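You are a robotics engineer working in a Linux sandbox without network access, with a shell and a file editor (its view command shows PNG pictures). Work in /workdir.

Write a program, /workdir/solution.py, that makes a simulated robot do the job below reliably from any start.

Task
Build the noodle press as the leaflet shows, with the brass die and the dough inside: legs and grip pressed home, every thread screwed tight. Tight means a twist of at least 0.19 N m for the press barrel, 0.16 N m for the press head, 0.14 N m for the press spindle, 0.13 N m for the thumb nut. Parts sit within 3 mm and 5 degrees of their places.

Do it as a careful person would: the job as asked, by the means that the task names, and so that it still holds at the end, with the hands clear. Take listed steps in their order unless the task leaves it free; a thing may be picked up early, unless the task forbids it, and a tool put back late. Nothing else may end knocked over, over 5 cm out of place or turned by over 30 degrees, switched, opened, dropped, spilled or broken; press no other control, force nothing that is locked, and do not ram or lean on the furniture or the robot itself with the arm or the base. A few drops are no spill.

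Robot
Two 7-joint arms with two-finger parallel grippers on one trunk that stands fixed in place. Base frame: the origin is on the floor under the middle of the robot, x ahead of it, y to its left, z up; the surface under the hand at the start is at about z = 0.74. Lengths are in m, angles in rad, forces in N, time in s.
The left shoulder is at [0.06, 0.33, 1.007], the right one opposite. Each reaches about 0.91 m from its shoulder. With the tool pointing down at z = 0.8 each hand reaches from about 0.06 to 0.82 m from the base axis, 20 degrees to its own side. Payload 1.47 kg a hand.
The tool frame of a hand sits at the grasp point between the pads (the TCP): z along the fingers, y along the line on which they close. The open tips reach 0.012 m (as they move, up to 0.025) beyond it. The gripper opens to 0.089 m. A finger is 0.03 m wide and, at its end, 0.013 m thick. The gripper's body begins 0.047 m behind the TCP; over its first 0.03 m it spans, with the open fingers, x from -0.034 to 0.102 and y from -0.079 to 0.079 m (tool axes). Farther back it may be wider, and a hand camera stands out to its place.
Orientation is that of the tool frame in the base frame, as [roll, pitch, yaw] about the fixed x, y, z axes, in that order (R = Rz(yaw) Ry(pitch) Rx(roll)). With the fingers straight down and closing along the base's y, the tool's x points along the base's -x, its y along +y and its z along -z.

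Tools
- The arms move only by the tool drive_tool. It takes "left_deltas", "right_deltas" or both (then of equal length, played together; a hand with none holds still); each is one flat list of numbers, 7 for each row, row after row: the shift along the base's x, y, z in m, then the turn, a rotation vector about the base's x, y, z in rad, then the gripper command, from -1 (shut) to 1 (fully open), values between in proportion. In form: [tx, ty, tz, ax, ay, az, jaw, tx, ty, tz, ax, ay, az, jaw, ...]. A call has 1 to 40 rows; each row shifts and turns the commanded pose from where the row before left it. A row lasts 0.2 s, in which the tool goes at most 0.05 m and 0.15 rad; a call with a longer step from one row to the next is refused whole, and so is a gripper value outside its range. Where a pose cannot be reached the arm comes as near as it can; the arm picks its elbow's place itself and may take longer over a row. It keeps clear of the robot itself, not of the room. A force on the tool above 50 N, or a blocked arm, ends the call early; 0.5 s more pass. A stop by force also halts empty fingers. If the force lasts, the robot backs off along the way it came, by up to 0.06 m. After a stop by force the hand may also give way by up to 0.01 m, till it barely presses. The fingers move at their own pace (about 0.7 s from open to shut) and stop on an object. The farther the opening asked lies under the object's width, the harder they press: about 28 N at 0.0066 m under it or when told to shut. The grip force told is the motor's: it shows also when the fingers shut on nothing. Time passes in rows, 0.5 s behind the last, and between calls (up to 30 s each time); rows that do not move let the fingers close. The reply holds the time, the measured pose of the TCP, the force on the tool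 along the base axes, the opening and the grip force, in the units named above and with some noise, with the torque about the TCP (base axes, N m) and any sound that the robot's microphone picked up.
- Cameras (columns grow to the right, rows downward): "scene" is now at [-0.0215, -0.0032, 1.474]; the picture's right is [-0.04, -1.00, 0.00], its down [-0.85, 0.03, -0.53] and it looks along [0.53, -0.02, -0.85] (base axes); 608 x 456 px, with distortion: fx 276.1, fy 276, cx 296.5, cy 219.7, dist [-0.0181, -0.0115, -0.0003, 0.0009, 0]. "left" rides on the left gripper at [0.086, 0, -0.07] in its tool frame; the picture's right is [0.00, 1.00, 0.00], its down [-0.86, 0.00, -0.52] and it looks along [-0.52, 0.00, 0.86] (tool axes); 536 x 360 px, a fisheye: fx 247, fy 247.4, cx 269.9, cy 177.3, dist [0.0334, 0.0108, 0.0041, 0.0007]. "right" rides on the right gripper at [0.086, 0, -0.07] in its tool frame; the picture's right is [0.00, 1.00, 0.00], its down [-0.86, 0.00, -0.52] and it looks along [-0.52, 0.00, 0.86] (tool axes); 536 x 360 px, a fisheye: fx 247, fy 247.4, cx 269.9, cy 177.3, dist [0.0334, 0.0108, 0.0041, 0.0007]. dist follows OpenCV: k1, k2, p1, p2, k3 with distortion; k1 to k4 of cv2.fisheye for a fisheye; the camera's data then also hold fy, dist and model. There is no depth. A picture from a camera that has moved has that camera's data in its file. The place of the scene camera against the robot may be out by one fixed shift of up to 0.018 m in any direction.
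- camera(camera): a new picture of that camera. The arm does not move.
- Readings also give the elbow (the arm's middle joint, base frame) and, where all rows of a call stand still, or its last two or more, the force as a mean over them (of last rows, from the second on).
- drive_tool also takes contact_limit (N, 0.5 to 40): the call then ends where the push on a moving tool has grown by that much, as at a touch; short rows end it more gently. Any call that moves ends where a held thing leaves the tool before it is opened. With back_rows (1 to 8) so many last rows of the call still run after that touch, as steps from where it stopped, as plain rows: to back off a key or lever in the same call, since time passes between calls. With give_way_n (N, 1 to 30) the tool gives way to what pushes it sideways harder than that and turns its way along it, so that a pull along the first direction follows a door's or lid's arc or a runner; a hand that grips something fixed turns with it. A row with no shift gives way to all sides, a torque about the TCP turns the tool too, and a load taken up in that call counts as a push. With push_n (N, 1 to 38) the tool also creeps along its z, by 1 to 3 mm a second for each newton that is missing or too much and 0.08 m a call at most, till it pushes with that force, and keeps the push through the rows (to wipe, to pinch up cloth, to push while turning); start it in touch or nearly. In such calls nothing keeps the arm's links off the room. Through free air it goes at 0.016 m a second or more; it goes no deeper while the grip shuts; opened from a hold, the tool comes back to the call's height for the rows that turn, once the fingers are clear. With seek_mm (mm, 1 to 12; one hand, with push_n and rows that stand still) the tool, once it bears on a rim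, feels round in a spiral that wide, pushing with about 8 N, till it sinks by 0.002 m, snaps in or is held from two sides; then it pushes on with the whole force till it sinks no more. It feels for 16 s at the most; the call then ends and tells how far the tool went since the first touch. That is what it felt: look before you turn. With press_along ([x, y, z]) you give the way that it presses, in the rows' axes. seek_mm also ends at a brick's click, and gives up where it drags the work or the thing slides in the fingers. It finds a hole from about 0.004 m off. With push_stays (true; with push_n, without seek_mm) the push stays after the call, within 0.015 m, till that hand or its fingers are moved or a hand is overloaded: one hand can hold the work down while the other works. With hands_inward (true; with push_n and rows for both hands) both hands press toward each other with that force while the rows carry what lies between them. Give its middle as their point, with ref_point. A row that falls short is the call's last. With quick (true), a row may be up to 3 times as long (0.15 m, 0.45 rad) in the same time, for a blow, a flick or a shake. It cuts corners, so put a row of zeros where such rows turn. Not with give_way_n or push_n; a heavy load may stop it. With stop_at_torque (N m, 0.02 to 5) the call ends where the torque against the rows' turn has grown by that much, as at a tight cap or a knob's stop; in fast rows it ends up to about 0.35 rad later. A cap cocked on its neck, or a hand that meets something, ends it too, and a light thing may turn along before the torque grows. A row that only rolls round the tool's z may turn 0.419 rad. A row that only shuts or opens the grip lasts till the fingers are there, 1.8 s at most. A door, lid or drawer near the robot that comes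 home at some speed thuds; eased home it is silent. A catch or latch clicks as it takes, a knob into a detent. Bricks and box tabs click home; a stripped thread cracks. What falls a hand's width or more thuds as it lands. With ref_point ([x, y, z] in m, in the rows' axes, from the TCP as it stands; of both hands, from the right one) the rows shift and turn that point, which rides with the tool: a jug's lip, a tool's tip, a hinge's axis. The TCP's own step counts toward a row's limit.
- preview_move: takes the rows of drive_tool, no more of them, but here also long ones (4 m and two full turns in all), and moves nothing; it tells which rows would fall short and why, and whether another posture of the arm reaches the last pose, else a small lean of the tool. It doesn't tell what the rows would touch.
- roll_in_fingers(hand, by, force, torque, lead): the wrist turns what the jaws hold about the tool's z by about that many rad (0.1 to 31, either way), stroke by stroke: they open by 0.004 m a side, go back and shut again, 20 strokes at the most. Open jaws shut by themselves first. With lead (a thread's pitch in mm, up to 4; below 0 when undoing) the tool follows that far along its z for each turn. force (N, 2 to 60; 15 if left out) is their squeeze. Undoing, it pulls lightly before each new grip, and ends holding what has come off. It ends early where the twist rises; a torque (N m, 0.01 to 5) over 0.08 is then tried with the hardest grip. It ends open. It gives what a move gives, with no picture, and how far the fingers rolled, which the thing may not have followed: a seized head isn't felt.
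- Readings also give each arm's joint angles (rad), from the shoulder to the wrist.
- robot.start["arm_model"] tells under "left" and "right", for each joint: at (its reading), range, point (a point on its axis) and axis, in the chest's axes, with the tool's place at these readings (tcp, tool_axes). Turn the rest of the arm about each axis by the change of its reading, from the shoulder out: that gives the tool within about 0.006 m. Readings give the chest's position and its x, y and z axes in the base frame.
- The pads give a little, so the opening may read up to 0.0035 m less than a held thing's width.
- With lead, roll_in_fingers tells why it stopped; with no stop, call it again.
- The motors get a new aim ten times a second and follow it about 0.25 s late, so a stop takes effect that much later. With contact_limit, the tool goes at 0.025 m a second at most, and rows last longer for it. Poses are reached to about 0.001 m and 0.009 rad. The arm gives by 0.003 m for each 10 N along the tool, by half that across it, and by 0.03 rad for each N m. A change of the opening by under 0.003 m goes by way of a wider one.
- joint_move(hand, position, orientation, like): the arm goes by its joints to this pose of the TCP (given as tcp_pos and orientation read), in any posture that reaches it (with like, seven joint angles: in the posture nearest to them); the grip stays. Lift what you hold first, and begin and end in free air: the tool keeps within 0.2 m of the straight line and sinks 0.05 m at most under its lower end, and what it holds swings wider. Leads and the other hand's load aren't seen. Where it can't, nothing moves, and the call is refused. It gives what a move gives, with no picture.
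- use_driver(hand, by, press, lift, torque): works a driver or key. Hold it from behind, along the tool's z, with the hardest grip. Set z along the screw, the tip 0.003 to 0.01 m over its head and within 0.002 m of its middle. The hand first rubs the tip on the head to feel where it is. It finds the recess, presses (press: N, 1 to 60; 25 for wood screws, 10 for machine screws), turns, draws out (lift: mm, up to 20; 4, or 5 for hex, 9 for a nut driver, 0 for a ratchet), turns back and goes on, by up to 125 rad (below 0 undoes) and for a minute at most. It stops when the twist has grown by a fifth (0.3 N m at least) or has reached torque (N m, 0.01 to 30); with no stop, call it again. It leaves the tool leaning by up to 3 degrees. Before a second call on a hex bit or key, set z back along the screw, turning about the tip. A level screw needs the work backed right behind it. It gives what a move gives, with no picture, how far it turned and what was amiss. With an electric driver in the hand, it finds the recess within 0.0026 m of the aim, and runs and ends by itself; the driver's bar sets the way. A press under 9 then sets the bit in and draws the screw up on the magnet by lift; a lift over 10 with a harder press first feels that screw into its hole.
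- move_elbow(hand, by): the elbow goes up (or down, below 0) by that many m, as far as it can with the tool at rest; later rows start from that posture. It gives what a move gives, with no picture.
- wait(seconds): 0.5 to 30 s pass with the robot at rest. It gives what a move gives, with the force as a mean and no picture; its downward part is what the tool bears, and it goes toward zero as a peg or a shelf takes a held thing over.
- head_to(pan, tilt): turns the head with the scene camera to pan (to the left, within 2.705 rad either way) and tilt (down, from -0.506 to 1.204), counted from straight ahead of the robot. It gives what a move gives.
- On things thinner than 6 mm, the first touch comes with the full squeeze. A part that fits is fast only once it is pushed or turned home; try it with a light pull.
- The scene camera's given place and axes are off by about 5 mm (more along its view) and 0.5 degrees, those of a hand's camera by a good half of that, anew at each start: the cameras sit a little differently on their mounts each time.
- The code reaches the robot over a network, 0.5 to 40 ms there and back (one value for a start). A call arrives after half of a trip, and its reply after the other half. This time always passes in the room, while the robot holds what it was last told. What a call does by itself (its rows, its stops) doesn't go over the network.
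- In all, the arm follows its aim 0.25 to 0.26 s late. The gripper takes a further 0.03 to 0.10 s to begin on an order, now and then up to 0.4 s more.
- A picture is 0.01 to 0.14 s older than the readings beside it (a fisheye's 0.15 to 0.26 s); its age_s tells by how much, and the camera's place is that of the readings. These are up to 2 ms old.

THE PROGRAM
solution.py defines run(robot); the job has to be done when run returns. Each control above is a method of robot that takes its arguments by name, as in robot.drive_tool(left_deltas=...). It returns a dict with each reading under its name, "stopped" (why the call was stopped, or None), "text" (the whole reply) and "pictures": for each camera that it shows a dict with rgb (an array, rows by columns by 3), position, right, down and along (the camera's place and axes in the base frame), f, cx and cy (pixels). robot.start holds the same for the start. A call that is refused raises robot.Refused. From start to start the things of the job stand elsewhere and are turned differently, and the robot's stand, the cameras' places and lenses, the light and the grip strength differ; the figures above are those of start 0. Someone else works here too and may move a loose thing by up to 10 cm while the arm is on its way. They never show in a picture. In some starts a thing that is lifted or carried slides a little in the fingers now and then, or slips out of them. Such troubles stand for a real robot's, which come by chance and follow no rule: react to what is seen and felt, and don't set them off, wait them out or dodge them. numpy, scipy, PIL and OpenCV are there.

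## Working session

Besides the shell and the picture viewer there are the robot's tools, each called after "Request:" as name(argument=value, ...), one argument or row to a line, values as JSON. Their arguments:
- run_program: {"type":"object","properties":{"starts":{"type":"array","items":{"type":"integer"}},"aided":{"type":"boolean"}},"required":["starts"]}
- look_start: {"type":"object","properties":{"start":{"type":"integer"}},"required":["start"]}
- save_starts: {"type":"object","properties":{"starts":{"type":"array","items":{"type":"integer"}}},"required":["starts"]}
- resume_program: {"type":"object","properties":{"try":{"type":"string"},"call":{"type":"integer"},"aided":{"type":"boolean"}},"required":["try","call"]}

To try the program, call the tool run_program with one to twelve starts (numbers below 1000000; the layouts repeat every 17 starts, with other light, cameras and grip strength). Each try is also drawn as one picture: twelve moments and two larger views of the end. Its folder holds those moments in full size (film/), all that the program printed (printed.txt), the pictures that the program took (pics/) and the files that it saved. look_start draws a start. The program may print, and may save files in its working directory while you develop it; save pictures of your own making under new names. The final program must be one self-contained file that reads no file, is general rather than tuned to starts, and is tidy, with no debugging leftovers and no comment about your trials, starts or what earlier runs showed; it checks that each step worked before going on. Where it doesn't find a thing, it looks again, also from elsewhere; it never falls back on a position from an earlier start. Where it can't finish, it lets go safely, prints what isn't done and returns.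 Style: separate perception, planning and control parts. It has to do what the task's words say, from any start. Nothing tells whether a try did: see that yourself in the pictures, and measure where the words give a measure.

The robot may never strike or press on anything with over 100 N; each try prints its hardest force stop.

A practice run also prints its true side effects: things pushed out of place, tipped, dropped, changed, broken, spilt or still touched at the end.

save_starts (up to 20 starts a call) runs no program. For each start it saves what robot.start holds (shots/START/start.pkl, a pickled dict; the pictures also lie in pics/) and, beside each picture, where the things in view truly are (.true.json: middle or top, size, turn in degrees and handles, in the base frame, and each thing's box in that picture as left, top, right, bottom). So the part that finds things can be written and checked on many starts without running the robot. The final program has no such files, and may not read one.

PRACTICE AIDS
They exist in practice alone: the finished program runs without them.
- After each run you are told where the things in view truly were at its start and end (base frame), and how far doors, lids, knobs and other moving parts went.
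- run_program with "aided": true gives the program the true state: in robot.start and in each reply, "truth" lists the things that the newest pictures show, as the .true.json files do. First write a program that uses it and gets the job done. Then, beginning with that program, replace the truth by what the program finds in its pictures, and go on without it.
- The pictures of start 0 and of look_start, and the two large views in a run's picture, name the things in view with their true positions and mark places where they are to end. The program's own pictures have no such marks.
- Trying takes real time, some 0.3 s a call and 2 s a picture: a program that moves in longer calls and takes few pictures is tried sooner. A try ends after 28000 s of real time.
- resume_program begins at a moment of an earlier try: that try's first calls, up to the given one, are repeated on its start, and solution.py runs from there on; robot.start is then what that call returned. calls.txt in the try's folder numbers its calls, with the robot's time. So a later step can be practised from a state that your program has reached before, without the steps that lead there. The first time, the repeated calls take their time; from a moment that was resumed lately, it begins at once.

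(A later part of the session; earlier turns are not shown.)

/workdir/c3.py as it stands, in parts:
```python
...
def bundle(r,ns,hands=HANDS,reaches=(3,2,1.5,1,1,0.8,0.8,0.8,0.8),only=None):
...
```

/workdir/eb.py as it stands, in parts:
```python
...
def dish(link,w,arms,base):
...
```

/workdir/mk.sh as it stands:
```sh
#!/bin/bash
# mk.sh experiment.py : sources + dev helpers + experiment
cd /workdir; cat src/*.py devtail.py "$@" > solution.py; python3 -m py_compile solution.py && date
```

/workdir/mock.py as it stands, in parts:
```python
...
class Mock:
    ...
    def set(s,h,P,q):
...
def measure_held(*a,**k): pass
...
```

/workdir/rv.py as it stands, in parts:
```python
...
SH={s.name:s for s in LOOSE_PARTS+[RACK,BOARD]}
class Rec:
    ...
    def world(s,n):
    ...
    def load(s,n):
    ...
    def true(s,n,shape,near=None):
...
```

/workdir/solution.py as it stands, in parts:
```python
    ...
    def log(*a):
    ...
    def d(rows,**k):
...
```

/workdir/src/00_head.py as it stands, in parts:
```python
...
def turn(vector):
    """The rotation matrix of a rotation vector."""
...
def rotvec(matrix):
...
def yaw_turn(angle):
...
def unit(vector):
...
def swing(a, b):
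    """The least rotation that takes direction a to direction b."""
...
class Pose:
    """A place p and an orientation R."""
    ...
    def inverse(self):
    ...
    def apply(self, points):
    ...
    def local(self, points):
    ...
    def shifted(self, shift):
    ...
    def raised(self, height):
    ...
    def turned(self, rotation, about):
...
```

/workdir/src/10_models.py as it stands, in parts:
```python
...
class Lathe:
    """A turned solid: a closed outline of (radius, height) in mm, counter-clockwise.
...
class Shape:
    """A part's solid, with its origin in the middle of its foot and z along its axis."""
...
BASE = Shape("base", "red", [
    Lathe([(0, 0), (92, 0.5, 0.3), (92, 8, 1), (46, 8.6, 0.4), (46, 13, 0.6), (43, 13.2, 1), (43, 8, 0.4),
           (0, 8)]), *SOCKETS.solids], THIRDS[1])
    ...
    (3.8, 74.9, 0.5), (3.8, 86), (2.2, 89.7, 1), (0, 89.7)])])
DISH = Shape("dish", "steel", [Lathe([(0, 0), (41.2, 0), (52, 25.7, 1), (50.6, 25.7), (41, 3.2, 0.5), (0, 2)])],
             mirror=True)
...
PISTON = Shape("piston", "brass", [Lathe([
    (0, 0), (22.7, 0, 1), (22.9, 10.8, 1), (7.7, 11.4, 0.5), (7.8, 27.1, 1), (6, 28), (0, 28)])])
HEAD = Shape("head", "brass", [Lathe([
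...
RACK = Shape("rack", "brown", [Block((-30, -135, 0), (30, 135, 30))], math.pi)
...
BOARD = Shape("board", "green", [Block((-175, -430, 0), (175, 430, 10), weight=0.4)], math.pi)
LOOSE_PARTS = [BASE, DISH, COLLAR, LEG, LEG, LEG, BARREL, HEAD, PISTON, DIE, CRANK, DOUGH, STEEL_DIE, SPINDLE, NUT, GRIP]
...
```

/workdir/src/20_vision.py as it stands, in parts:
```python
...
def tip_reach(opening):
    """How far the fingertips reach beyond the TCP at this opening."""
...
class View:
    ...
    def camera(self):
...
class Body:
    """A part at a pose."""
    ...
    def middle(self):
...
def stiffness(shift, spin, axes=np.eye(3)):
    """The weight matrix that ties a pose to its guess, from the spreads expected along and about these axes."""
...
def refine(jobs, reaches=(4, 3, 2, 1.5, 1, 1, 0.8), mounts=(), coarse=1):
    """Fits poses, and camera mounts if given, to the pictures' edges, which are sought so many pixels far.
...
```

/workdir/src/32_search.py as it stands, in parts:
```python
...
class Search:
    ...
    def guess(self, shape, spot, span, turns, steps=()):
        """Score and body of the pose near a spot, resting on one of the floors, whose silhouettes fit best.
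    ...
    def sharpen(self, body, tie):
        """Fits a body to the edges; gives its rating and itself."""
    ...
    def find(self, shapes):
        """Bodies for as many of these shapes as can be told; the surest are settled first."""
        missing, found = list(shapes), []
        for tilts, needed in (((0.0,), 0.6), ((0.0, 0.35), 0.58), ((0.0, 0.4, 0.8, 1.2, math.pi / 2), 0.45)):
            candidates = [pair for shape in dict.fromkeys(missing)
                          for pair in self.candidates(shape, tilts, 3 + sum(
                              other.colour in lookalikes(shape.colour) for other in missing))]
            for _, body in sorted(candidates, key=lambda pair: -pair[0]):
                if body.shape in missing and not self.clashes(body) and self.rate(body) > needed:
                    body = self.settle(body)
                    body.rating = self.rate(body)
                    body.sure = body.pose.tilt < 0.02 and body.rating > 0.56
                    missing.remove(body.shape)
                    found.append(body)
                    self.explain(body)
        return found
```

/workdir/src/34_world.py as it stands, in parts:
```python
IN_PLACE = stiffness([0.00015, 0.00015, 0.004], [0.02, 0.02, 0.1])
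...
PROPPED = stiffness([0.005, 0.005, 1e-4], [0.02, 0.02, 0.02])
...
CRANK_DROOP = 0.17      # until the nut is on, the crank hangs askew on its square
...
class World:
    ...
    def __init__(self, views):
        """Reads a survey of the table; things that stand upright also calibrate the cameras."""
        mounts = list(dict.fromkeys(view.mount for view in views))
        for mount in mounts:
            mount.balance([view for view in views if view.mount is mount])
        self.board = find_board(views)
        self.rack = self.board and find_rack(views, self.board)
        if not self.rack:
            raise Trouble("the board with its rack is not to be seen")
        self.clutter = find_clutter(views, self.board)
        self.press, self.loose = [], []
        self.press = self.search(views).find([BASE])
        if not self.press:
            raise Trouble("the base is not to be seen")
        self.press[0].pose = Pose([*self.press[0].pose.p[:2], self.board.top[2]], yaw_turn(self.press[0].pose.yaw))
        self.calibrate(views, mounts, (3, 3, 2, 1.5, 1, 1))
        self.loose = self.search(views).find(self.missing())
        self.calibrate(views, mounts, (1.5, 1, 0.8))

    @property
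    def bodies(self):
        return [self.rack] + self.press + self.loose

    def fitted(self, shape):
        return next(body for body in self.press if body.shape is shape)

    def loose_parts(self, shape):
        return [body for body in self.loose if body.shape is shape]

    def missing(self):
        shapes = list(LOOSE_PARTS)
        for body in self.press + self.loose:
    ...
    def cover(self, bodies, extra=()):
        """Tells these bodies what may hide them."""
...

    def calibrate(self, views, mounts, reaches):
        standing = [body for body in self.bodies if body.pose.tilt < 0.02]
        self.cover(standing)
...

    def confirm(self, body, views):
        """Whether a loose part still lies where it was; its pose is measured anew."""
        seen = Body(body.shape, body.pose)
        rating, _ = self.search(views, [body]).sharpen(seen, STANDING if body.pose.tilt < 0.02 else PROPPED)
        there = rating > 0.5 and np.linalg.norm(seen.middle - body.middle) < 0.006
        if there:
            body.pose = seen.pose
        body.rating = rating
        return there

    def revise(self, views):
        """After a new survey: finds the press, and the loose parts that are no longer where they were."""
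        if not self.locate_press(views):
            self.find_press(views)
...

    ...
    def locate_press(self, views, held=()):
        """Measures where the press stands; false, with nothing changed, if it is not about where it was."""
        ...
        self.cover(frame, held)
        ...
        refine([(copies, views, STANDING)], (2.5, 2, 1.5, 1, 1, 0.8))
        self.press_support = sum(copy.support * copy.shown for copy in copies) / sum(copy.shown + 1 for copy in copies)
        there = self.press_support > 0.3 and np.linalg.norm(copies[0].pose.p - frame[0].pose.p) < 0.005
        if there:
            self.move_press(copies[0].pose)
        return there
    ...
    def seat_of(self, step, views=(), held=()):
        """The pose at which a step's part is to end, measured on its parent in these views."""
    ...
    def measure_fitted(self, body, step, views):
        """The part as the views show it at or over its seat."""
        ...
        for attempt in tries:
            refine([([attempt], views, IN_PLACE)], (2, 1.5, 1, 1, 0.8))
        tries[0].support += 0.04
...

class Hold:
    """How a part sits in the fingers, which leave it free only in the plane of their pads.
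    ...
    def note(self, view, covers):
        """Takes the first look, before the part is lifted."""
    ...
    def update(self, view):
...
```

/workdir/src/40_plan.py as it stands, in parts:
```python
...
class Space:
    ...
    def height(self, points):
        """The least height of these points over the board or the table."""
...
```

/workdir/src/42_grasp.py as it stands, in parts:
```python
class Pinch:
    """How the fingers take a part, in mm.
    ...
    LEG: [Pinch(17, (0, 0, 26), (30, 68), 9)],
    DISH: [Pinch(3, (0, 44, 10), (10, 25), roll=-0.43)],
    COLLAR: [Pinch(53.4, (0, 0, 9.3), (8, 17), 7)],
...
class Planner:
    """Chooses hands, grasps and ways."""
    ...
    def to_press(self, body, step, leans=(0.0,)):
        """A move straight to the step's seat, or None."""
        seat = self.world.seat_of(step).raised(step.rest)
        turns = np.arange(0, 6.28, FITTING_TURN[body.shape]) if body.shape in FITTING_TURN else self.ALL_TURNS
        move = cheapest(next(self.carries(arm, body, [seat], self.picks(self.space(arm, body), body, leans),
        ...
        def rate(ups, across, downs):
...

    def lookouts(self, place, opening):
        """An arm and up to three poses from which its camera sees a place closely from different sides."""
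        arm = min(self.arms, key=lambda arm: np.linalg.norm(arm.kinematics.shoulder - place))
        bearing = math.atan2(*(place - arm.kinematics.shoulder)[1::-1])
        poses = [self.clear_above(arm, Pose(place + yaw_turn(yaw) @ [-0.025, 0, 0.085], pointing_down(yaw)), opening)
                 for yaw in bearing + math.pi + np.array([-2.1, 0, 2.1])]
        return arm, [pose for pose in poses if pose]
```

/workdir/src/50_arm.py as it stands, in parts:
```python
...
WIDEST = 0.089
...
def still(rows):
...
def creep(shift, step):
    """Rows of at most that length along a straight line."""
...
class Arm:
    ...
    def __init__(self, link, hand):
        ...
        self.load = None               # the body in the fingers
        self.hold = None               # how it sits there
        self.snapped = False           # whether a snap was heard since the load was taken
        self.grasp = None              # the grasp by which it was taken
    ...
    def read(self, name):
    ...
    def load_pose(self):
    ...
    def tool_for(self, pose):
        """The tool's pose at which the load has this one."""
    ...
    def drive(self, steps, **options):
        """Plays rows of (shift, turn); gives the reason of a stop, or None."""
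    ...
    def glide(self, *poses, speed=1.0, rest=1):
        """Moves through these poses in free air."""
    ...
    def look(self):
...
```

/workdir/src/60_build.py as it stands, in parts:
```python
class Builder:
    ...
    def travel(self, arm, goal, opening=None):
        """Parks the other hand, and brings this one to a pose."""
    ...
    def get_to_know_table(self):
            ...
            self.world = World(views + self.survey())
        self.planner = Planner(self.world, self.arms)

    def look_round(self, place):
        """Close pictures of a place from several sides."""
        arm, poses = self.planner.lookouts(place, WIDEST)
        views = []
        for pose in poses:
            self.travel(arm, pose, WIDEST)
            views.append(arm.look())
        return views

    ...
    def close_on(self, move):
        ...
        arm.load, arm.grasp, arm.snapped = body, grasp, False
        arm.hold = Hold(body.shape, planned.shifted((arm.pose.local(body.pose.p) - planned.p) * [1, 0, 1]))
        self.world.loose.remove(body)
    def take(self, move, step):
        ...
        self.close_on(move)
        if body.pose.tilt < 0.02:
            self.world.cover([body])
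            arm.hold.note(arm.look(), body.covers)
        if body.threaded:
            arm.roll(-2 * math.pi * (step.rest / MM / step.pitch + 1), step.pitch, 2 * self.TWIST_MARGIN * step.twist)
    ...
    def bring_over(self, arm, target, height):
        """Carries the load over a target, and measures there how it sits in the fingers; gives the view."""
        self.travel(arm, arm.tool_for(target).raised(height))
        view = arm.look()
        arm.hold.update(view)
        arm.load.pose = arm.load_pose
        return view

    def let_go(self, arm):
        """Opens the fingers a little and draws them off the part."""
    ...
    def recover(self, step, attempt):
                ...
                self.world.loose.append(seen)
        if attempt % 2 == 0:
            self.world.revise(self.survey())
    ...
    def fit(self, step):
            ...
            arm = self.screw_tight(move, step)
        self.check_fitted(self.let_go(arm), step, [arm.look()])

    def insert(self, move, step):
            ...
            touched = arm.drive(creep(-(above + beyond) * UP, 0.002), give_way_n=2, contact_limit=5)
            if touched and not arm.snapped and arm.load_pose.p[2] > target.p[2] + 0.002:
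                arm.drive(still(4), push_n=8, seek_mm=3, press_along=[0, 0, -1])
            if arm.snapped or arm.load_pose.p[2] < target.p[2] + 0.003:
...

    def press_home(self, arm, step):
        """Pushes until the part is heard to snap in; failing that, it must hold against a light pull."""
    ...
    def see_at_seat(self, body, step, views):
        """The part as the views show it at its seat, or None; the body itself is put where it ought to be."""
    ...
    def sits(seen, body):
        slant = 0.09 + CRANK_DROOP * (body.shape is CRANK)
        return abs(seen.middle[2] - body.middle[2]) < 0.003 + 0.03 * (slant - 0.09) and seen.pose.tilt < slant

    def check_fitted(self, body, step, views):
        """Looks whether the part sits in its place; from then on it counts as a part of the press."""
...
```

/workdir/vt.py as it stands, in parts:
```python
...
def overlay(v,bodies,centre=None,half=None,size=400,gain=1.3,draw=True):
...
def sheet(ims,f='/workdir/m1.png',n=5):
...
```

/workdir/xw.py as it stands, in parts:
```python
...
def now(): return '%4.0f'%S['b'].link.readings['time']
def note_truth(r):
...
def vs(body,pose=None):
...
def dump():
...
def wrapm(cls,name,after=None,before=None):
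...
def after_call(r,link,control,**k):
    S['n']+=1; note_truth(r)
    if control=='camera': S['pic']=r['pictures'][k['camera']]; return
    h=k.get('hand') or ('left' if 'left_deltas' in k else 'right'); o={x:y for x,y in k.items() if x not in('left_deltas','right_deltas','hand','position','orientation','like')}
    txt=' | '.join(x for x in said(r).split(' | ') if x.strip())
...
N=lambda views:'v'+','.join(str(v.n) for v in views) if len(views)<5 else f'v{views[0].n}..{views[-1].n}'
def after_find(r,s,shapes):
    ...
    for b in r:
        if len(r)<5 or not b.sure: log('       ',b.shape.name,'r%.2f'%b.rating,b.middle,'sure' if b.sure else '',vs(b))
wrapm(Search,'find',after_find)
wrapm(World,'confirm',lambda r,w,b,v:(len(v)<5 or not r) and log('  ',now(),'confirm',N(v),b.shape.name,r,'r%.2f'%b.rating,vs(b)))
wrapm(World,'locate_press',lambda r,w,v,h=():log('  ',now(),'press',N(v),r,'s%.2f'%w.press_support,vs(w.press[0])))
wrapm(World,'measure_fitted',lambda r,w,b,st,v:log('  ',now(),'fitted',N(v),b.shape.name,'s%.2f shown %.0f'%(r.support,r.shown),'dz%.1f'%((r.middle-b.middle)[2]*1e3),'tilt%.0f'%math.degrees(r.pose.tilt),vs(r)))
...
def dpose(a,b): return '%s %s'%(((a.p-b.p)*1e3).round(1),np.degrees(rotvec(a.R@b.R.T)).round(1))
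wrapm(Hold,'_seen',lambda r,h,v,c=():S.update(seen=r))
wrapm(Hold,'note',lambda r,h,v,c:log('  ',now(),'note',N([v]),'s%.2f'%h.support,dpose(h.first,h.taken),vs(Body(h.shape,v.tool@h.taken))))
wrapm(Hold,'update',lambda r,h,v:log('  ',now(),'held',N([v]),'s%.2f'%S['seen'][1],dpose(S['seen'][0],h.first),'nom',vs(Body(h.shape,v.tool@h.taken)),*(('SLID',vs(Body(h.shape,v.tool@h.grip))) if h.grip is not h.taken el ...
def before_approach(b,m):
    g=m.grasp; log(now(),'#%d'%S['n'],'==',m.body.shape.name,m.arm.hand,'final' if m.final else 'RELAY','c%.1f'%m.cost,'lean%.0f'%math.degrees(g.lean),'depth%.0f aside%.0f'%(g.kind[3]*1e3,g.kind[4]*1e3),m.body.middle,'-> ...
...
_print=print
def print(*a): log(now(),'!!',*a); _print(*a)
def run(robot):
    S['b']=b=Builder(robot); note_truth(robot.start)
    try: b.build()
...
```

View /workdir/m1.png

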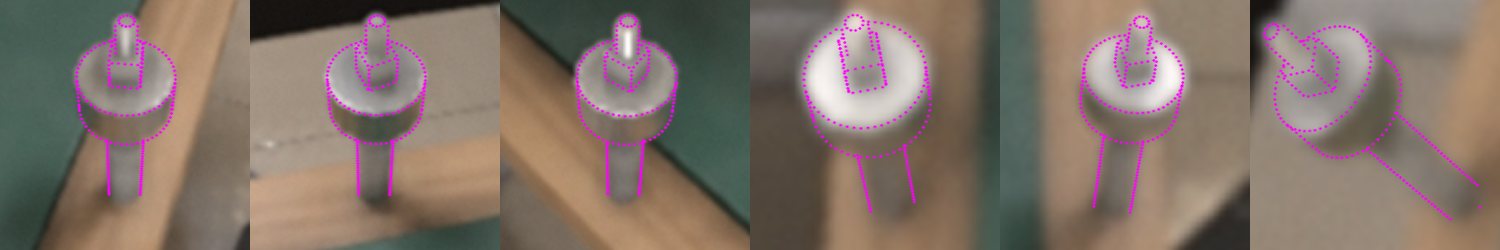

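```bash
cd /workdir; export OMP_NUM_THREADS=1 OPENBLAS_NUM_THREADS=1; cat > ed.py <<'E'
def sub(f,a,b):
    f='/workdir/src/'+f if '/' not in f and f[0].isdigit() else f
    s=open(f).read(); assert s.count(a)==1,(f,a,s.count(a)); open(f,'w').write(s.replace(a,b))
def between(f,a,b,new):
    f='/workdir/src/'+f if '/' not in f and f[0].isdigit() else f
    s=open(f).read(); assert s.count(a)==1,(f,a,s.count(a)); i=s.index(a); j=s.index(b,i) if b else len(s); open(f,'w').write(s[:i]+new+s[j:])
E
python3 - <<'E'
from ed import *
between('34_world.py','class Hold:',None,'''def measure_grip(body, grip, view):
    """How a part sits in the fingers, whose pads leave it free only in their plane; unchanged unless it has slid."""
    tool, play = view.tool, 0.06 if body.shape is DISH else 0.01
    tie, reaches = stiffness([0.001, 0.0005, 0.002], [play, 0.04, play], tool.R), (4, 3, 2, 1.5, 1, 0.8)

    def slid(across, along, angle):
        return tool @ grip.turned(turn([0, angle, 0]), np.array([0, 0, 0.015])).shifted([across, 0, along])

    seen = best_fit(body, [tool @ grip], [view], tie, reaches)
    if seen.support < 0.55:
        starts = itertools.starmap(slid, itertools.product((-0.004, 0, 0.004), (0, 0.005, 0.01), (-0.2, 0, 0.2)))
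        other = best_fit(body, starts, [view], tie, reaches)
        seen = other if other.support > seen.support + 0.08 else seen
    measured = tool.inverse() @ seen.pose
    changes = np.r_[(measured.p - grip.p) / [0.0017, 0.0017, 0.0025], rotvec(measured.R @ grip.R.T) / 0.05]
    return measured if np.abs(changes).max() > 1 and seen.support > 0.35 else grip
''')
sub('34_world.py','''        mounts = list(dict.fromkeys(view.mount for view in views))
        for mount in mounts:
''','''        for mount in {view.mount for view in views}:
''')
sub('34_world.py','''        self.press[0].pose = Pose([*self.press[0].pose.p[:2], self.board.top[2]], yaw_turn(self.press[0].pose.yaw))
        self.calibrate(views, mounts, (3, 3, 2, 1.5, 1, 1))
        self.loose = self.search(views).find(self.missing())
        self.calibrate(views, mounts, (1.5, 1, 0.8))
''','''        self.press[0].pose = Pose([*self.press[0].pose.p[:2], self.board.top[2]], yaw_turn(self.press[0].pose.yaw))
        self.calibrate(views, (3, 3, 2, 1.5, 1, 1))
        self.loose = self.search(views).find(self.missing())
''')
sub('34_world.py','''    def calibrate(self, views, mounts, reaches):
        standing''','''    def calibrate(self, views, reaches=(2.5, 2, 1.5, 1, 1, 0.8, 0.8)):
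        """Fits the cameras' mounts together with the places of the things that stand upright."""
        mounts = list(dict.fromkeys(view.mount for view in views))
        standing''')
sub('34_world.py','"""Reads a survey of the table; things that stand upright also calibrate the cameras."""','"""Reads a survey of the table."""')
between('34_world.py','    def confirm(','    def revise(','''    def confirm(self, body, views):
        """Whether a loose part still lies about where it was; its pose is measured anew."""
        search, standing = self.search(views, [body]), body.pose.tilt < 0.02
        starts = [Body(body.shape, body.pose), standing and search.guess(body.shape, body.middle, 0.01, [body.pose.R])[1]]
        rating, seen = max((search.sharpen(start, STANDING if standing else PROPPED) for start in starts if start),
                           key=lambda pair: pair[0] + pair[1].support)
        there = rating > 0.45 and seen.support > 0.42 and np.linalg.norm(seen.middle - body.middle) < 0.012
        if there:
            body.pose, body.support = seen.pose, seen.support
        return there

''')
sub('34_world.py','''        self.press_support = sum(copy.support * copy.shown for copy in copies) / sum(copy.shown + 1 for copy in copies)
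        there = self.press_support > 0.3 and np.linalg.norm(copies[0].pose.p - frame[0].pose.p) < 0.005
''','''        frame[0].support = sum(copy.support * copy.shown for copy in copies) / sum(copy.shown + 1 for copy in copies)
        there = frame[0].support > 0.4 and np.linalg.norm(copies[0].pose.p - frame[0].pose.p) < 0.005
''')
sub('34_world.py','''            refine([([attempt], views, IN_PLACE)], (2, 1.5, 1, 1, 0.8))''','''            refine([([attempt], views, FREE if body.shape is DISH else IN_PLACE)], (3, 2, 1.5, 1, 1, 0.8))''')
sub('32_search.py','''        for tilts, needed in (((0.0,), 0.6), ((0.0, 0.35), 0.58), ((0.0, 0.4, 0.8, 1.2, math.pi / 2), 0.45)):''','''        least = 0.45 if self.near is None else 0.4
        for tilts, needed in (((0.0,), 0.6), ((0.0, 0.35), 0.58), ((0.0, 0.4, 0.8, 1.2, math.pi / 2), least)):''')
sub('32_search.py','''                    body.rating = self.rate(body)
                    body.sure = body.pose.tilt < 0.02 and body.rating > 0.56
''','''                    body.sure = body.pose.tilt < 0.02 and self.rate(body) > 0.54
''')
sub('42_grasp.py','Pinch(3, (0, 44, 10), (10, 25), roll=-0.43)','Pinch(4.5, (0, 42.2, 10), (10, 25), 7.5, roll=-0.43)')
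sub('42_grasp.py','''    def lookouts(self, place, opening):
        """An arm and up to three poses from which its camera sees a place closely from different sides."""
        arm = min(self.arms, key=lambda arm: np.linalg.norm(arm.kinematics.shoulder - place))
''','''    def nearest_arm(self, place):
        return min(self.arms, key=lambda arm: np.linalg.norm(arm.kinematics.shoulder - place))

    def lookouts(self, arm, place, opening):
        """Up to three poses from which an arm's camera sees a place closely from different sides."""
''')
sub('42_grasp.py','return arm, [pose for pose in poses if pose]','return [pose for pose in poses if pose]')
sub('50_arm.py','''        self.hold = None               # how it sits there
''','''        self.grip = None               # its pose in the tool frame
''')
sub('50_arm.py','''    @property
    def grip(self):
        return self.hold.grip

''','')
f='60_build.py'
sub(f,'''        self.planner = Planner(self.world, self.arms)

    def look_round(self, place):
        """Close pictures of a place from several sides."""
        arm, poses = self.planner.lookouts(place, WIDEST)
        views = []
        for pose in poses:
''','''        self.planner = Planner(self.world, self.arms)
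        for arm in reversed(self.arms):
            views += self.look_round(self.world.press[0].pose.p, arm)
        self.world.calibrate(views)

    def look_round(self, place, arm=None):
        """Close pictures of a place from several sides."""
        arm, views = arm or self.planner.nearest_arm(place), []
        for pose in self.planner.lookouts(arm, place, WIDEST):
''')
sub(f,'''        arm.hold = Hold(body.shape, planned.shifted((arm.pose.local(body.pose.p) - planned.p) * [1, 0, 1]))''','''        arm.grip = planned.shifted((arm.pose.local(body.pose.p) - planned.p) * [1, 0, 1])''')
sub(f,'''        if body.pose.tilt < 0.02:
            self.world.cover([body])
            arm.hold.note(arm.look(), body.covers)
''','')
sub(f,'''        self.travel(arm, arm.tool_for(target).raised(height))
        view = arm.look()
        arm.hold.update(view)
        arm.load.pose = arm.load_pose
''','''        self.travel(arm, arm.tool_for(target).raised(height))
        body, view = arm.load, arm.look()
        body.pose = arm.load_pose
        self.world.cover([body])
        arm.grip = measure_grip(body, arm.grip, view)
        body.pose = arm.load_pose
''')
between(f,'        seat = self.world.seat_of(step)\n        if self.last_seen is not None and','        if attempt % 2 == 0:','''        body = Body(step.shape, self.world.seat_of(step))
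        if self.last_seen is not None and np.linalg.norm((self.last_seen - body.pose.p)[:2]) < 0.04:
            if step.joint == "let in" and self.tamp(self.planner.nearest_arm(body.top), body, step):
                return True
            seen = self.see_at_seat(body, step, self.look_round(body.middle))
            if seen and self.sits(seen, body) and step.joint == "laid" and body.shape is not CRANK:
                self.world.press.append(body)
                return True
            if seen:
                self.world.loose.append(seen)
''')
sub(f,'''        self.check_fitted(self.let_go(arm), step, [arm.look()])
''','''        body = self.let_go(arm)
        if not (step.joint == "let in" and self.tamp(arm, body, step)):
            self.check_fitted(body, step, [arm.look()])
''')
sub(f,'''            if touched and not arm.snapped and arm.load_pose.p[2] > target.p[2] + 0.002:
''','''            if body.shape is DISH:      # held by its rim, it bears no push; the ring on the base guides it in
                return
            if touched and not arm.snapped and arm.load_pose.p[2] > target.p[2] + 0.002:
''')
sub(f,'''    def press_home(self''','''    def tamp(self, arm, body, step):
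        """Nudges a part down the barrel with the shut fingertips; true if they feel its top at the right height."""
        body.pose = self.world.seat_of(step)
        R = swing(arm.pose.axis, -UP) @ arm.pose.R
        on_top = Pose(body.top + tip_reach(0) * UP, R)
        outside = Pose(self.world.fitted(BARREL).top + (tip_reach(0) + 0.03) * UP, R)
        self.travel(arm, outside, 0.0)
        for x, y in (0, 0), (0.005, 0), (-0.005, 0), (0, 0.006), (0, -0.006), (0, 0):
            arm.glide(on_top.shifted(R @ [x, y, 0]).raised(0.02), speed=0.5)
            arm.drive(creep(-0.026 * UP, 0.002), contact_limit=5)
            if arm.pose.p[2] > on_top.p[2] + 0.0015:
                arm.drive(still(4), push_n=12)
            excess = arm.pose.p[2] - on_top.p[2]
            arm.glide(arm.pose.raised(0.02 - excess), speed=0.5, rest=0)
            if excess < 0.0015:
                break
        arm.glide(outside, speed=0.5)
        if -0.004 < excess < 0.0015 or excess > 0 and body.shape is DOUGH:      # the piston may yet right the dough
            self.world.press.append(body)
        return body in self.world.press

    def press_home(self''')
sub(f,'''        slant = 0.09 + CRANK_DROOP * (body.shape is CRANK)
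        return abs(seen.middle[2] - body.middle[2]) < 0.003 + 0.03 * (slant - 0.09) and seen.pose.tilt < slant
''','''        aside, above = np.linalg.norm((seen.middle - body.middle)[:2]), abs(seen.middle[2] - body.middle[2])
        if body.shape is CRANK:
            return above < 0.008 and seen.pose.tilt < CRANK_DROOP + 0.09
        return aside < 0.0027 and above < (0.0015 if body.shape is DISH else 0.0025) and seen.pose.tilt < 0.07
''')
between('xw.py',"wrapm(Hold,'_seen'",'def before_approach','''_mg=measure_grip; _bf=best_fit
def best_fit(*a,**k):
    r=_bf(*a,**k); S.setdefault('fits',[]).append(r); return r
def measure_grip(body,grip,view):
    S['fits']=[]; g=_mg(body,grip,view); f=max(S['fits'],key=lambda f:f.support)
    log('  ',now(),'held',N([view]),'s%.2f'%f.support,dpose(view.tool.inverse()@f.pose,grip),'nom',vs(Body(body.shape,view.tool@grip)),*(('SLID',vs(Body(body.shape,view.tool@g))) if g is not grip else ()))
    return g
wrapm(World,'calibrate',lambda r,w,v,*a:log('  ',now(),'cal',*[f"{(a.mount.fix.p*1e3).round(1)}" for a in S['b'].arms],vs(w.press[0])))
''')
sub('xw.py',"'r%.2f'%b.rating,b.middle","'s%.2f'%b.support,b.middle")
sub('xw.py',"r,'r%.2f'%b.rating,vs(b)","r,'s%.2f'%b.support,vs(b)")
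sub('xw.py',"w.press_support","w.press[0].support")
sub('xw.py',"    S['n']+=1; note_truth(r)\n","    S['n']+=1; note_truth(r)\n    if r.get('time',0)>S.get('limit',1700): raise SystemError('dev time limit')\n")
sub('xw.py',"def print(*a): log(now(),'!!',*a); _print(*a)","def print(*a):\n    log(now(),'!!',*a); _print(*a); S['tr']=S.get('tr',0)+1\n    if S['tr']>4: raise SystemError('dev trouble limit')")
E
cat > c10.py <<'E'
from c3 import *
for S in map(int,sys.argv[1:]):
    r=Rec(23,S); bundle(r,range(45),reaches=(2,1.5,1,0.8))
    for n,x in enumerate(r.rec[:45]):
        if x['load'] and x['load'][0]=='dish':
            v=r.view(n); b=r.load(n); w=r.world(n); w.cover([b]); t=r.true(n,DISH)
            g=measure_grip(b,v.tool.inverse()@b.pose,v); c=Body(DISH,v.tool@g); refine([([Body(DISH,c.pose,b.covers)],[v],FREE)],(0.8,))
            print(S,n,'nom',((b.middle-t.middle)*1e3).round(1),'seen',((c.middle-t.middle)*1e3).round(1),np.degrees(c.pose.tilt).round(1),t.t['tilt'],np.degrees(v.tool.R.T@rotvec(c.pose.R@b.pose.R.T)).round(1)); last=n
    n=last+1; v=r.view(n); w=r.world(n); w.locate_press([v]); b=Body(DISH,w.seat_of(STEPS[3])); f=w.measure_fitted(b,STEPS[3],[v]); t=r.true(n,DISH)
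    print('   placed: seen-seat',((f.middle-b.middle)*1e3).round(1),'true-seat',((t.middle-b.middle)*1e3).round(1),np.degrees(f.pose.tilt).round(1),t.t['tilt'],round(f.support,2))
E
python3 c10.py 7 0 3 > o1.txt 2>&1 & python3 c10.py 16 4 > o2.txt 2>&1; wait; cat o1.txt o2.txt
```

```text
7 28 nom [-1.   1.1  0.6] seen [-1.   1.1  0.6] 0.3 0 [-0.  0.  0.]
7 29 nom [1.3 1.  1.4] seen [ 0.1 -0.8  0.3] 3.3 3 [-2.9 -1.3  0.6]
   placed: seen-seat [-2.3 -2.4  1.3] true-seat [-0.7  0.4  0.5] 0.5 0 0.89
0 28 nom [0.2 1.7 0.2] seen [0.2 1.7 0.2] 0.4 0 [-0. -0.  0.]
0 29 nom [2.  0.5 1.8] seen [-0.2 -0.9  0.7] 3.5 3 [-3.6 -0.5  0.2]
   placed: seen-seat [-2.7 -1.2  1.8] true-seat [-1.2  0.6  0.5] 0.5 0 0.91
3 28 nom [0.6 2.4 0.4] seen [0.6 2.4 0.4] 0.6 0 [ 0. -0.  0.]
3 29 nom [ 1.8 -2.2  1. ] seen [ 1.2 -1.4 -1.1] 2.5 2 [-2.3 -1.3  0.6]
   placed: seen-seat [-2.1  0.5  1.5] true-seat [-0.2  1.8  0.5] 0.4 0 0.89
16 36 nom [2.2 2.  0. ] seen [2.2 2.  0. ] 0.2 0 [-0. -0. -0.]
16 37 nom [2.3 1.1 1.9] seen [-0.2 -0.2  0.6] 3.5 3 [-3.6 -0.5  0.2]
   placed: seen-seat [-3.6  1.6  0.1] true-seat [-5.4 -1.3  2.4] 2.6 4 0.8
4 28 nom [ 0.   2.4 -0.1] seen [ 0.   2.4 -0.1] 0.5 0 [-0. -0.  0.]
4 29 nom [ 2.4 -0.5  1.4] seen [ 2.3 -0.4 -1.3] 3.8 3 [-3.  -2.   0.9]
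4 30 nom [-0.6 -0.3  2.2] seen [-0.6 -0.3  2.2] 0.1 1 [-0.  0.  0.]
4 31 nom [-0.1 -0.4  2.7] seen [-0.1 -0.4  2.7] 0.4 1 [-0. -0. -0.]
   placed: seen-seat [-4.9 -3.5  4.2] true-seat [-2.3 -0.8  1.4] 1.5 2 0.89
```

```bash
cd /workdir; export OMP_NUM_THREADS=1 OPENBLAS_NUM_THREADS=1; cat > c11.py <<'E'
from c3 import *
from scipy.optimize import minimize
data=[]
for S in (7,0,3,4,2):
    r=Rec(23,S)
    bundle(r,range(40),reaches=(2,1.5,1,0.8))
    for n,x in enumerate(r.rec[:34]):
        if n>=24 and (not x['load']) and any(t['name']=='noodle dish' for t in x['truth']):
            v=r.view(n); t=r.true(n,DISH); w=r.world(n)
            if np.linalg.norm(v.camera.p-t.middle)<0.2 and t.t['tilt']==0:
                cov=[b for b in w.bodies if b.shape is not DISH and np.linalg.norm(b.middle-t.middle)<0.15]
                data.append((S,n,v,Pose([*t.middle[:2],t.t['foot_top_z'][0]]),cov))
pickle.dump(data,open('worlds/dish.pkl','wb'))
ims=[overlay(v,[Body(DISH,p,c)],size=500) for S,n,v,p,c in data if S==7 and n in(24,27,30)]
sheet(ims,n=3)
E
python3 c11.py
```

```text
(no output)
```

View /workdir/m1.png

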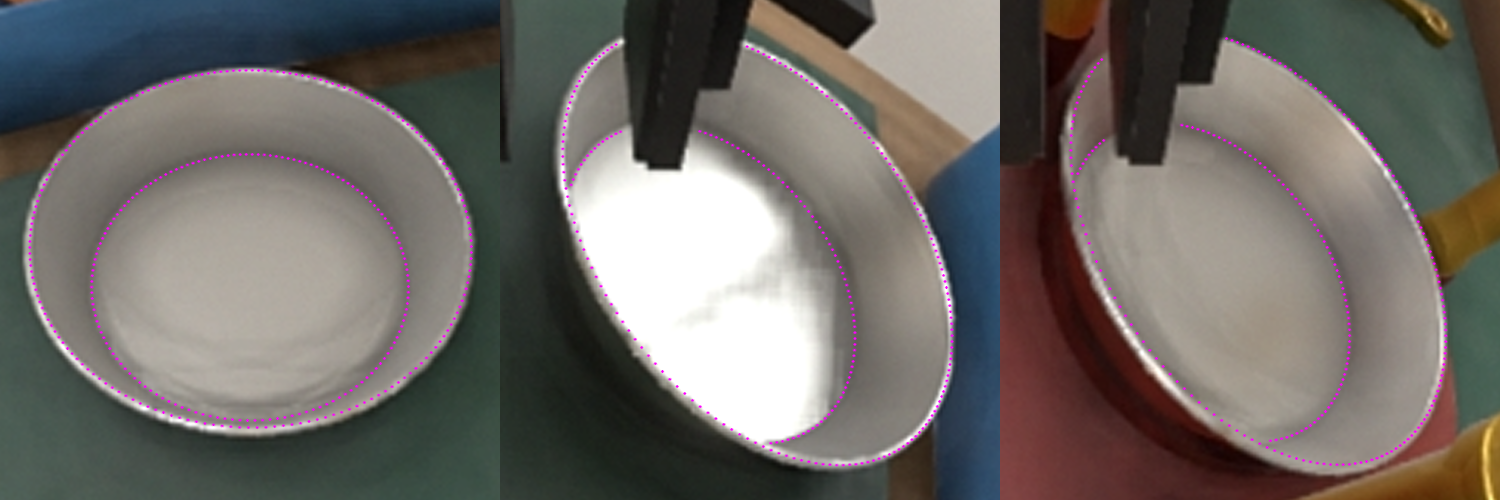

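```bash
cd /workdir; export OMP_NUM_THREADS=1 OPENBLAS_NUM_THREADS=1; cat > c12.py <<'E'
from c3 import *
data=pickle.load(open('worlds/dish.pkl','rb'))
for r,z,rf,zf,wf in ((52,25.7,41,3.2,.5),(53,25.5,41,3.2,.5),(53.3,25.5,41.3,3,.5),(53.3,25.5,41.3,3,.2),(53.3,25,41.5,2.5,.3),(53.6,25.3,41.5,3,.3)):
    D=Shape('dish','steel',[Lathe([(0,0),(41.6,0),(r,z,1),(r-2.2,z),(rf,zf,wf),(0,2)])],mirror=True); E=[];Sp=[]
    for S,n,v,p,c in data:
        b=Body(D,p,c); refine([([b],[v],FREE)],(3,2,1.5,1,1,0.8)); d=b.pose.p-p.p; los=unit(v.camera.p-b.middle)
        E.append([d@los*1e3,np.linalg.norm(d[:2])*1e3,d[2]*1e3,np.degrees(b.pose.tilt),b.support,n in(24,25,26)])
    E=np.array(E); print(r,z,rf,zf,wf,'top views',E[E[:,5]==1].mean(0)[:5].round(2),'oblique',E[E[:,5]==0].mean(0)[:5].round(2),E[E[:,5]==0].std(0)[:3].round(2))
E
python3 c12.py
```

```text
52 25.7 41 3.2 0.5 top views [2.53 1.64 1.95 0.99 0.79] oblique [2.97 2.27 1.9  0.71 0.78] [0.89 0.65 0.86]
53 25.5 41 3.2 0.5 top views [0.07 0.49 0.06 0.68 0.85] oblique [0.2  0.63 0.15 0.62 0.81] [0.75 0.3  0.56]
53.3 25.5 41.3 3 0.5 top views [-1.01  0.72 -0.79  0.69  0.85] oblique [-0.79  0.78 -0.52  0.62  0.81] [0.72 0.52 0.47]
53.3 25.5 41.3 3 0.2 top views [-1.13  0.82 -0.88  0.73  0.87] oblique [-0.89  0.85 -0.58  0.67  0.84] [0.78 0.57 0.48]
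53.3 25 41.5 2.5 0.3 top views [-0.76  0.82 -0.42  0.73  0.85] oblique [-0.53  0.83 -0.09  0.65  0.82] [0.8  0.57 0.48]
53.6 25.3 41.5 3 0.3 top views [-1.87  1.26 -1.42  0.66  0.86] oblique [-1.62  1.36 -0.98  0.63  0.83] [0.75 0.67 0.41]
```

```bash
cd /workdir; export OMP_NUM_THREADS=1 OPENBLAS_NUM_THREADS=1; python3 - <<'E'
from ed import *
sub('10_models.py','(41.2, 0), (52, 25.7, 1), (50.6, 25.7), (41, 3.2, 0.5), (0, 2)','(41.4, 0), (53, 25.5, 1), (50.8, 25.5), (41, 3.2, 0.5), (0, 2)')
E
cat > c13.py <<'E'
from c3 import *
data=[]
for S in map(int,sys.argv[2:]):
    r=Rec(23,S); B=bundle(r,range(min(len(r.rec),75 if S!=3 else 47)),reaches=(2,1.5,1,0.8))
    for b in B:
        for v in b.cov:
            if v.n>11 and b.shape not in (BOARD,RACK,BASE) and np.linalg.norm(v.camera.p-b.middle)<0.19: data.append((S,v.n,b.shape.name,v.mount,b.pose,[(c.shape.name,c.pose) for c in b.cov[v]]))
pickle.dump(data,open(f'worlds/near{sys.argv[1]}.pkl','wb'))
E
python3 c13.py 0 7 0 & python3 c13.py 1 16 3 4; wait
cat > c14.py <<'E'
from c3 import *
data=pickle.load(open('worlds/near0.pkl','rb'))+pickle.load(open('worlds/near1.pkl','rb')); R={}
def get(name):
    for S,n,nm,m,p,c in data:
        if nm==name:
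            r=R.setdefault(S,None) or Rec(23,S); R[S]=r; v=r.view(n); v.mount=m; yield v,p,[Body(SH[a],b) for a,b in c]
def bias(sh,items):
    E=[]
    for v,p,c in items:
        b=Body(sh,p,c); refine([([b],[v],FREE)],(3,2,1.5,1,1,0.8)); d=b.middle-p.apply(sh.middle); los=unit(v.camera.p-b.middle)
        if b.shown>40: E.append([d@los*1e3,np.degrees(b.pose.tilt),b.support])
    E=np.array(E); return len(E),np.median(E,0).round(2),E[:,0].std().round(2)
if __name__=='__main__':
    for sh in dict.fromkeys(LOOSE_PARTS[1:]): print(sh.name,*bias(sh,get(sh.name)))
    ims=[overlay(v,[Body(PISTON,p,c)],size=300) for v,p,c in get('piston') if np.linalg.norm(v.camera.p-p.p)<0.17][:5]; sheet(ims)
E
python3 c14.py 2>&1 | grep -v Warn
```

```text
dish 7 [-0.82  0.93  0.76] 0.28
collar 21 [0.29 0.6  0.8 ] 1.42
leg 21 [0.78 0.47 0.85] 1.35
barrel 5 [0.92 0.09 0.83] 0.52
head 19 [-0.36  0.5   0.8 ] 0.44
piston 8 [-1.04  1.4   0.7 ] 1.79
brass die 5 [-0.2   0.98  0.73] 0.2
crank 10 [1.91 2.01 0.82] 1.62
dough 5 [1.16 0.39 0.8 ] 0.31
steel die 12 [-1.14  1.52  0.8 ] 2.17
spindle 9 [0.18 0.31 0.75] 0.78
thumb nut 4 [0.08 0.51 0.79] 0.4
grip 7 [-0.21  0.67  0.68] 2.27
```

View /workdir/m1.png

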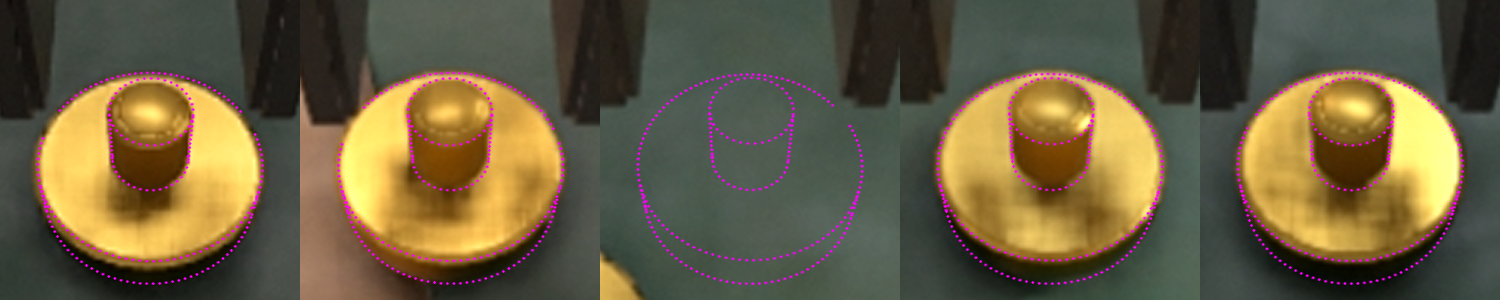

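```bash
cd /workdir; export OMP_NUM_THREADS=1 OPENBLAS_NUM_THREADS=1; sed -i 's/(0, 0), (22.7, 0, 1), (22.9, 10.8, 1)/(0, 0), (22.7, 0, 0.4), (22.9, 10.6, 1)/' src/10_models.py; cat mock.py
```

```text
"""kinematic dry run of planner + control, no vision"""
import glob,pickle,sys,time,traceback,io
exec(compile(''.join(open(f).read() for f in sorted(glob.glob('/workdir/src/*.py'))),'/tmp/all.py','exec'))
open('/tmp/all.py','w').write(''.join(open(f).read() for f in sorted(glob.glob('/workdir/src/*.py'))))
np.set_printoptions(precision=3,suppress=True,linewidth=160)
import truths
NAMES={'press base':BASE,'noodle dish':DISH,'three-armed collar':COLLAR,'brass die':DIE,'rice dough':DOUGH,'piston':PISTON,'crank':CRANK,'press leg':LEG,'press barrel':BARREL,'press head':HEAD,'press spindle':SPINDLE,'thumb nut':NUT,'wooden grip':GRIP,'steel die':STEEL_DIE}
SH={s.name:s for s in LOOSE_PARTS}
def make_world(L):
    w=World.__new__(World)
    import os
    if os.path.exists(f'worlds/{L}.pkl'):
        d=pickle.load(open(f'worlds/{L}.pkl','rb'))
        w.board=Body(BOARD,Pose(*d['board'])); w.rack=Body(RACK,Pose(*d['rack'])); w.clutter=d['clutter']
        B=[Body(SH[n],Pose(p,R)) for n,p,R,_ in d['bodies']]
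    else:
        T=truths.truth(L); B=[]
        legs=sorted([t['centre'] for t in T if t['name']=='press leg'],key=lambda c:c[1])
        m=np.array(legs[1]); yaw=math.atan2(legs[2][1]-legs[0][1],legs[2][0]-legs[0][0])-math.pi/2; R=yaw_turn(yaw)
        w.board=Body(BOARD,Pose((m+R@[-0.12,-0.31,0])*[1,1,0]+[0,0,0.74],R)); w.rack=Body(RACK,Pose((m+R@[0,-0.035,0])*[1,1,0]+[0,0,0.75],R))
        d=pickle.load(open('worlds/0.pkl','rb')); w.clutter=w.board.pose.apply(Pose(*d['board']).local(d['clutter']))
        for t in T:
            if t['name'] not in NAMES: continue
            sh=NAMES[t['name']]; yaw=math.radians(t['yaw']); c=np.array(t['centre'])
            if sh in (BASE,COLLAR): yaw+=math.pi/2
            R=yaw_turn(yaw)
            if t['tilt']>3:
                l=w.board.pose.local(c); e=np.abs(l[:2])-BOARD.high[:2]; k=e.argmax(); o=w.board.pose.R[:,k]*np.sign(l[k])
                R=turn(np.cross(UP,o)*math.radians(t['tilt']))@R
            B.append(Body(sh,Pose(c-R@((sh.low+sh.high)/2),R)))
    for b in B:
        b.sure=True
        if L==2 and b.shape is NUT: b.pose=resting(NUT,np.r_[0.265,-0.077,0.74],turn([0,1.57,0]))
    w.press=[b for b in B if b.shape is BASE]; w.loose=[b for b in B if b.shape is not BASE]
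    return w
class Mock:
    class Refused(Exception): pass
    def __init__(s,L):
        s.start=pickle.load(open(f'shots/{L}/start.pkl','rb')); s.r={k:v for k,v in s.start.items() if k.startswith(('left_','right_','time'))}
        s.K={h:Kinematics(s.start,h) for h in HANDS}; s.b=None; s.bad=0
    def pose(s,h): return Pose(s.r[h+'_tcp_pos'],Rotation.from_euler('xyz',s.r[h+'_orientation']).as_matrix())
    def set(s,h,P,q):
        s.r[h+'_tcp_pos']=P.p; s.r[h+'_orientation']=Rotation.from_matrix(P.R).as_euler('xyz')
        if q is not None: s.r[h+'_joint angles']=q
    def reply(s,stopped=None,text=''): return dict(s.r,stopped=stopped,text=text)
    def drive_tool(s,left_deltas=None,right_deltas=None,**o):
        h='left' if left_deltas else 'right'; rows=np.array(left_deltas or right_deltas).reshape(-1,7); assert len(rows)<=40
        P=s.pose(h); q=s.r[h+'_joint angles']; arm=s.b.arms[HANDS.index(h)]
        for r in rows:
            assert np.linalg.norm(r[:3])<=0.05 and np.linalg.norm(r[3:6])<=0.15,r
            P=Pose(P.p+r[:3],turn(r[3:6])@P.R); n=s.K[h].solve(P,q)
            if n is None: s.bad+=1
            else: q=n
        s.set(h,P,q); w=(rows[-1,6]+1)/2*0.089
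        if w<0.001: w=s.width
        s.r[h+'_opening']=w; s.r['time']+=0.2*len(rows)+0.5
        return s.reply(text='heard: snap\n' if arm.load and arm.load.shape in (LEG,GRIP) and 'give_way_n' in o else '')
    def joint_move(s,hand,position,orientation,like):
        s.r['time']+=1+np.abs(np.array(like)-s.r[hand+'_joint angles']).max()
        s.set(hand,Pose(position,Rotation.from_euler('xyz',orientation).as_matrix()),np.array(like)); return s.reply()
    def roll_in_fingers(s,hand,**k):
        s.r[hand+'_opening']=s.width+0.008; return s.reply('twist','fingers rolled: 5.0\n')
Arm.look=lambda s:None
World.confirm=lambda s,b,v:True
World.locate_press=lambda s,v,h=():True
_so=World.seat_of; World.seat_of=lambda s,step,v=(),h=():_so(s,step)
World.measure_turn=lambda *a:None
def mf(s,b,step,v):
    x=Body(b.shape,b.pose); x.support=1; return x
World.measure_fitted=mf
def measure_held(*a,**k): pass
def job(L):
    out=io.StringIO(); r=Mock(L); b=Builder(r); r.b=b; t0=time.time()
    P=lambda *a:print(*a,file=out)
    b.survey(); b.world=make_world(L); b.planner=Planner(b.world,b.arms)
    P('LAYOUT',L,'missing',[s.name for s in b.world.missing()],'survey t',round(r.r['time']))
    for s in b.world.missing():
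        if s is not STEEL_DIE: P('  !! skip');return out.getvalue()
    ap=b.approach
    b.doubt=lambda body:setattr(body,'sure',True)
    def approach(m):
        r.width=m.grasp.width
        line.append(f"{m.arm.hand[0]}{'' if m.final else '*'} c{m.cost:.1f}"+(f" l{math.degrees(m.grasp.lean):.0f}" if m.grasp.lean else '')+(f" d{m.grasp.kind[3]*1e3:.0f}" if m.grasp.kind[3] else '')+(' aside' if m.grasp.kind[4] else '')+(' lying' if m.target.tilt>0.1 else ''))
        return ap(m)
    b.approach=approach; L_=[]
    for step in STEPS:
        line=[]; t=time.time(); bad=r.bad
        try: b.fit(step)
        except Exception as e:
            P('  !!',step.shape.name,line,repr(e),'' if isinstance(e,Trouble) else traceback.format_exc())
            for a in b.arms: a.load=None
            c=b.world.loose_parts(step.shape)
            if c: b.world.loose.remove(c[0])
            b.world.press.append(Body(step.shape,b.world.seat_of(step)))
        L_.append(f"{step.shape.name}[{','.join(line)}]"+(f'{time.time()-t:.0f}s' if time.time()-t>6 else '')+(f' BAD{r.bad-bad}' if r.bad>bad else ''))
    b.stand_clear()
    P('  ',' '.join(L_)); P('   robot s',round(r.r['time']),'cpu',round(time.time()-t0))
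if __name__=='__main__':
    from multiprocessing import Pool
    cv2.setNumThreads(1)
    with Pool(2) as p:
        for o in p.imap(job,[int(a) for a in sys.argv[1:]] or range(17)): print(o,end='',flush=True)
```

```bash
cd /workdir; export OMP_NUM_THREADS=1 OPENBLAS_NUM_THREADS=1; python3 - <<'E'
from ed import *
sub('mock.py','def measure_held(*a,**k): pass','def measure_grip(b,g,v): return g')
sub('mock.py',"        s.set(h,P,q); w=","        if o.get('contact_limit')==5 and not arm.load: P=P.raised(0.006)\n        s.set(h,P,q); w=")
sub('mock.py',"if w<0.001: w=s.width","if w<0.001 and s.width: w=s.width")
sub('mock.py',"    ap=b.approach\n","    for a in b.arms: b.look_round(b.world.press[0].pose.p,a)\n    lg=b.let_go; b.let_go=lambda a:(setattr(r,'width',0),lg(a))[1]\n    ap=b.approach\n")
E
python3 mock.py 2 9; ./mk.sh xw.py
```

```text
LAYOUT 2 missing [] survey t 40
   leg[l c-1.2] leg[l c-1.2] leg[l c-1.2] dish[l c0.7] collar[l c-0.7] brass die[r c0.8] barrel[r c-1.2] dough[r c0.7] piston[r c1.1] head[r c-1.2] spindle[l c-1.2] crank[r c0.5 d-4] thumb nut[r* c4.0 l60 d4,r c-1.1]8s grip[r c-0.9]
   robot s 433 cpu 44
LAYOUT 9 missing [] survey t 38
   leg[l c-1.2] leg[l c-1.0] leg[l c-1.2] dish[l c0.6] collar[l c-0.7] brass die[r c1.1] barrel[l c-1.0] dough[r c1.3] piston[l c1.4] head[r c-0.8] spindle[l c-1.2] crank[l c0.8] thumb nut[l* c1.3 l30,l c-1.1]27s grip[l c-1.2]
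   robot s 445 cpu 64
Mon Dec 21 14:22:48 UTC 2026
```

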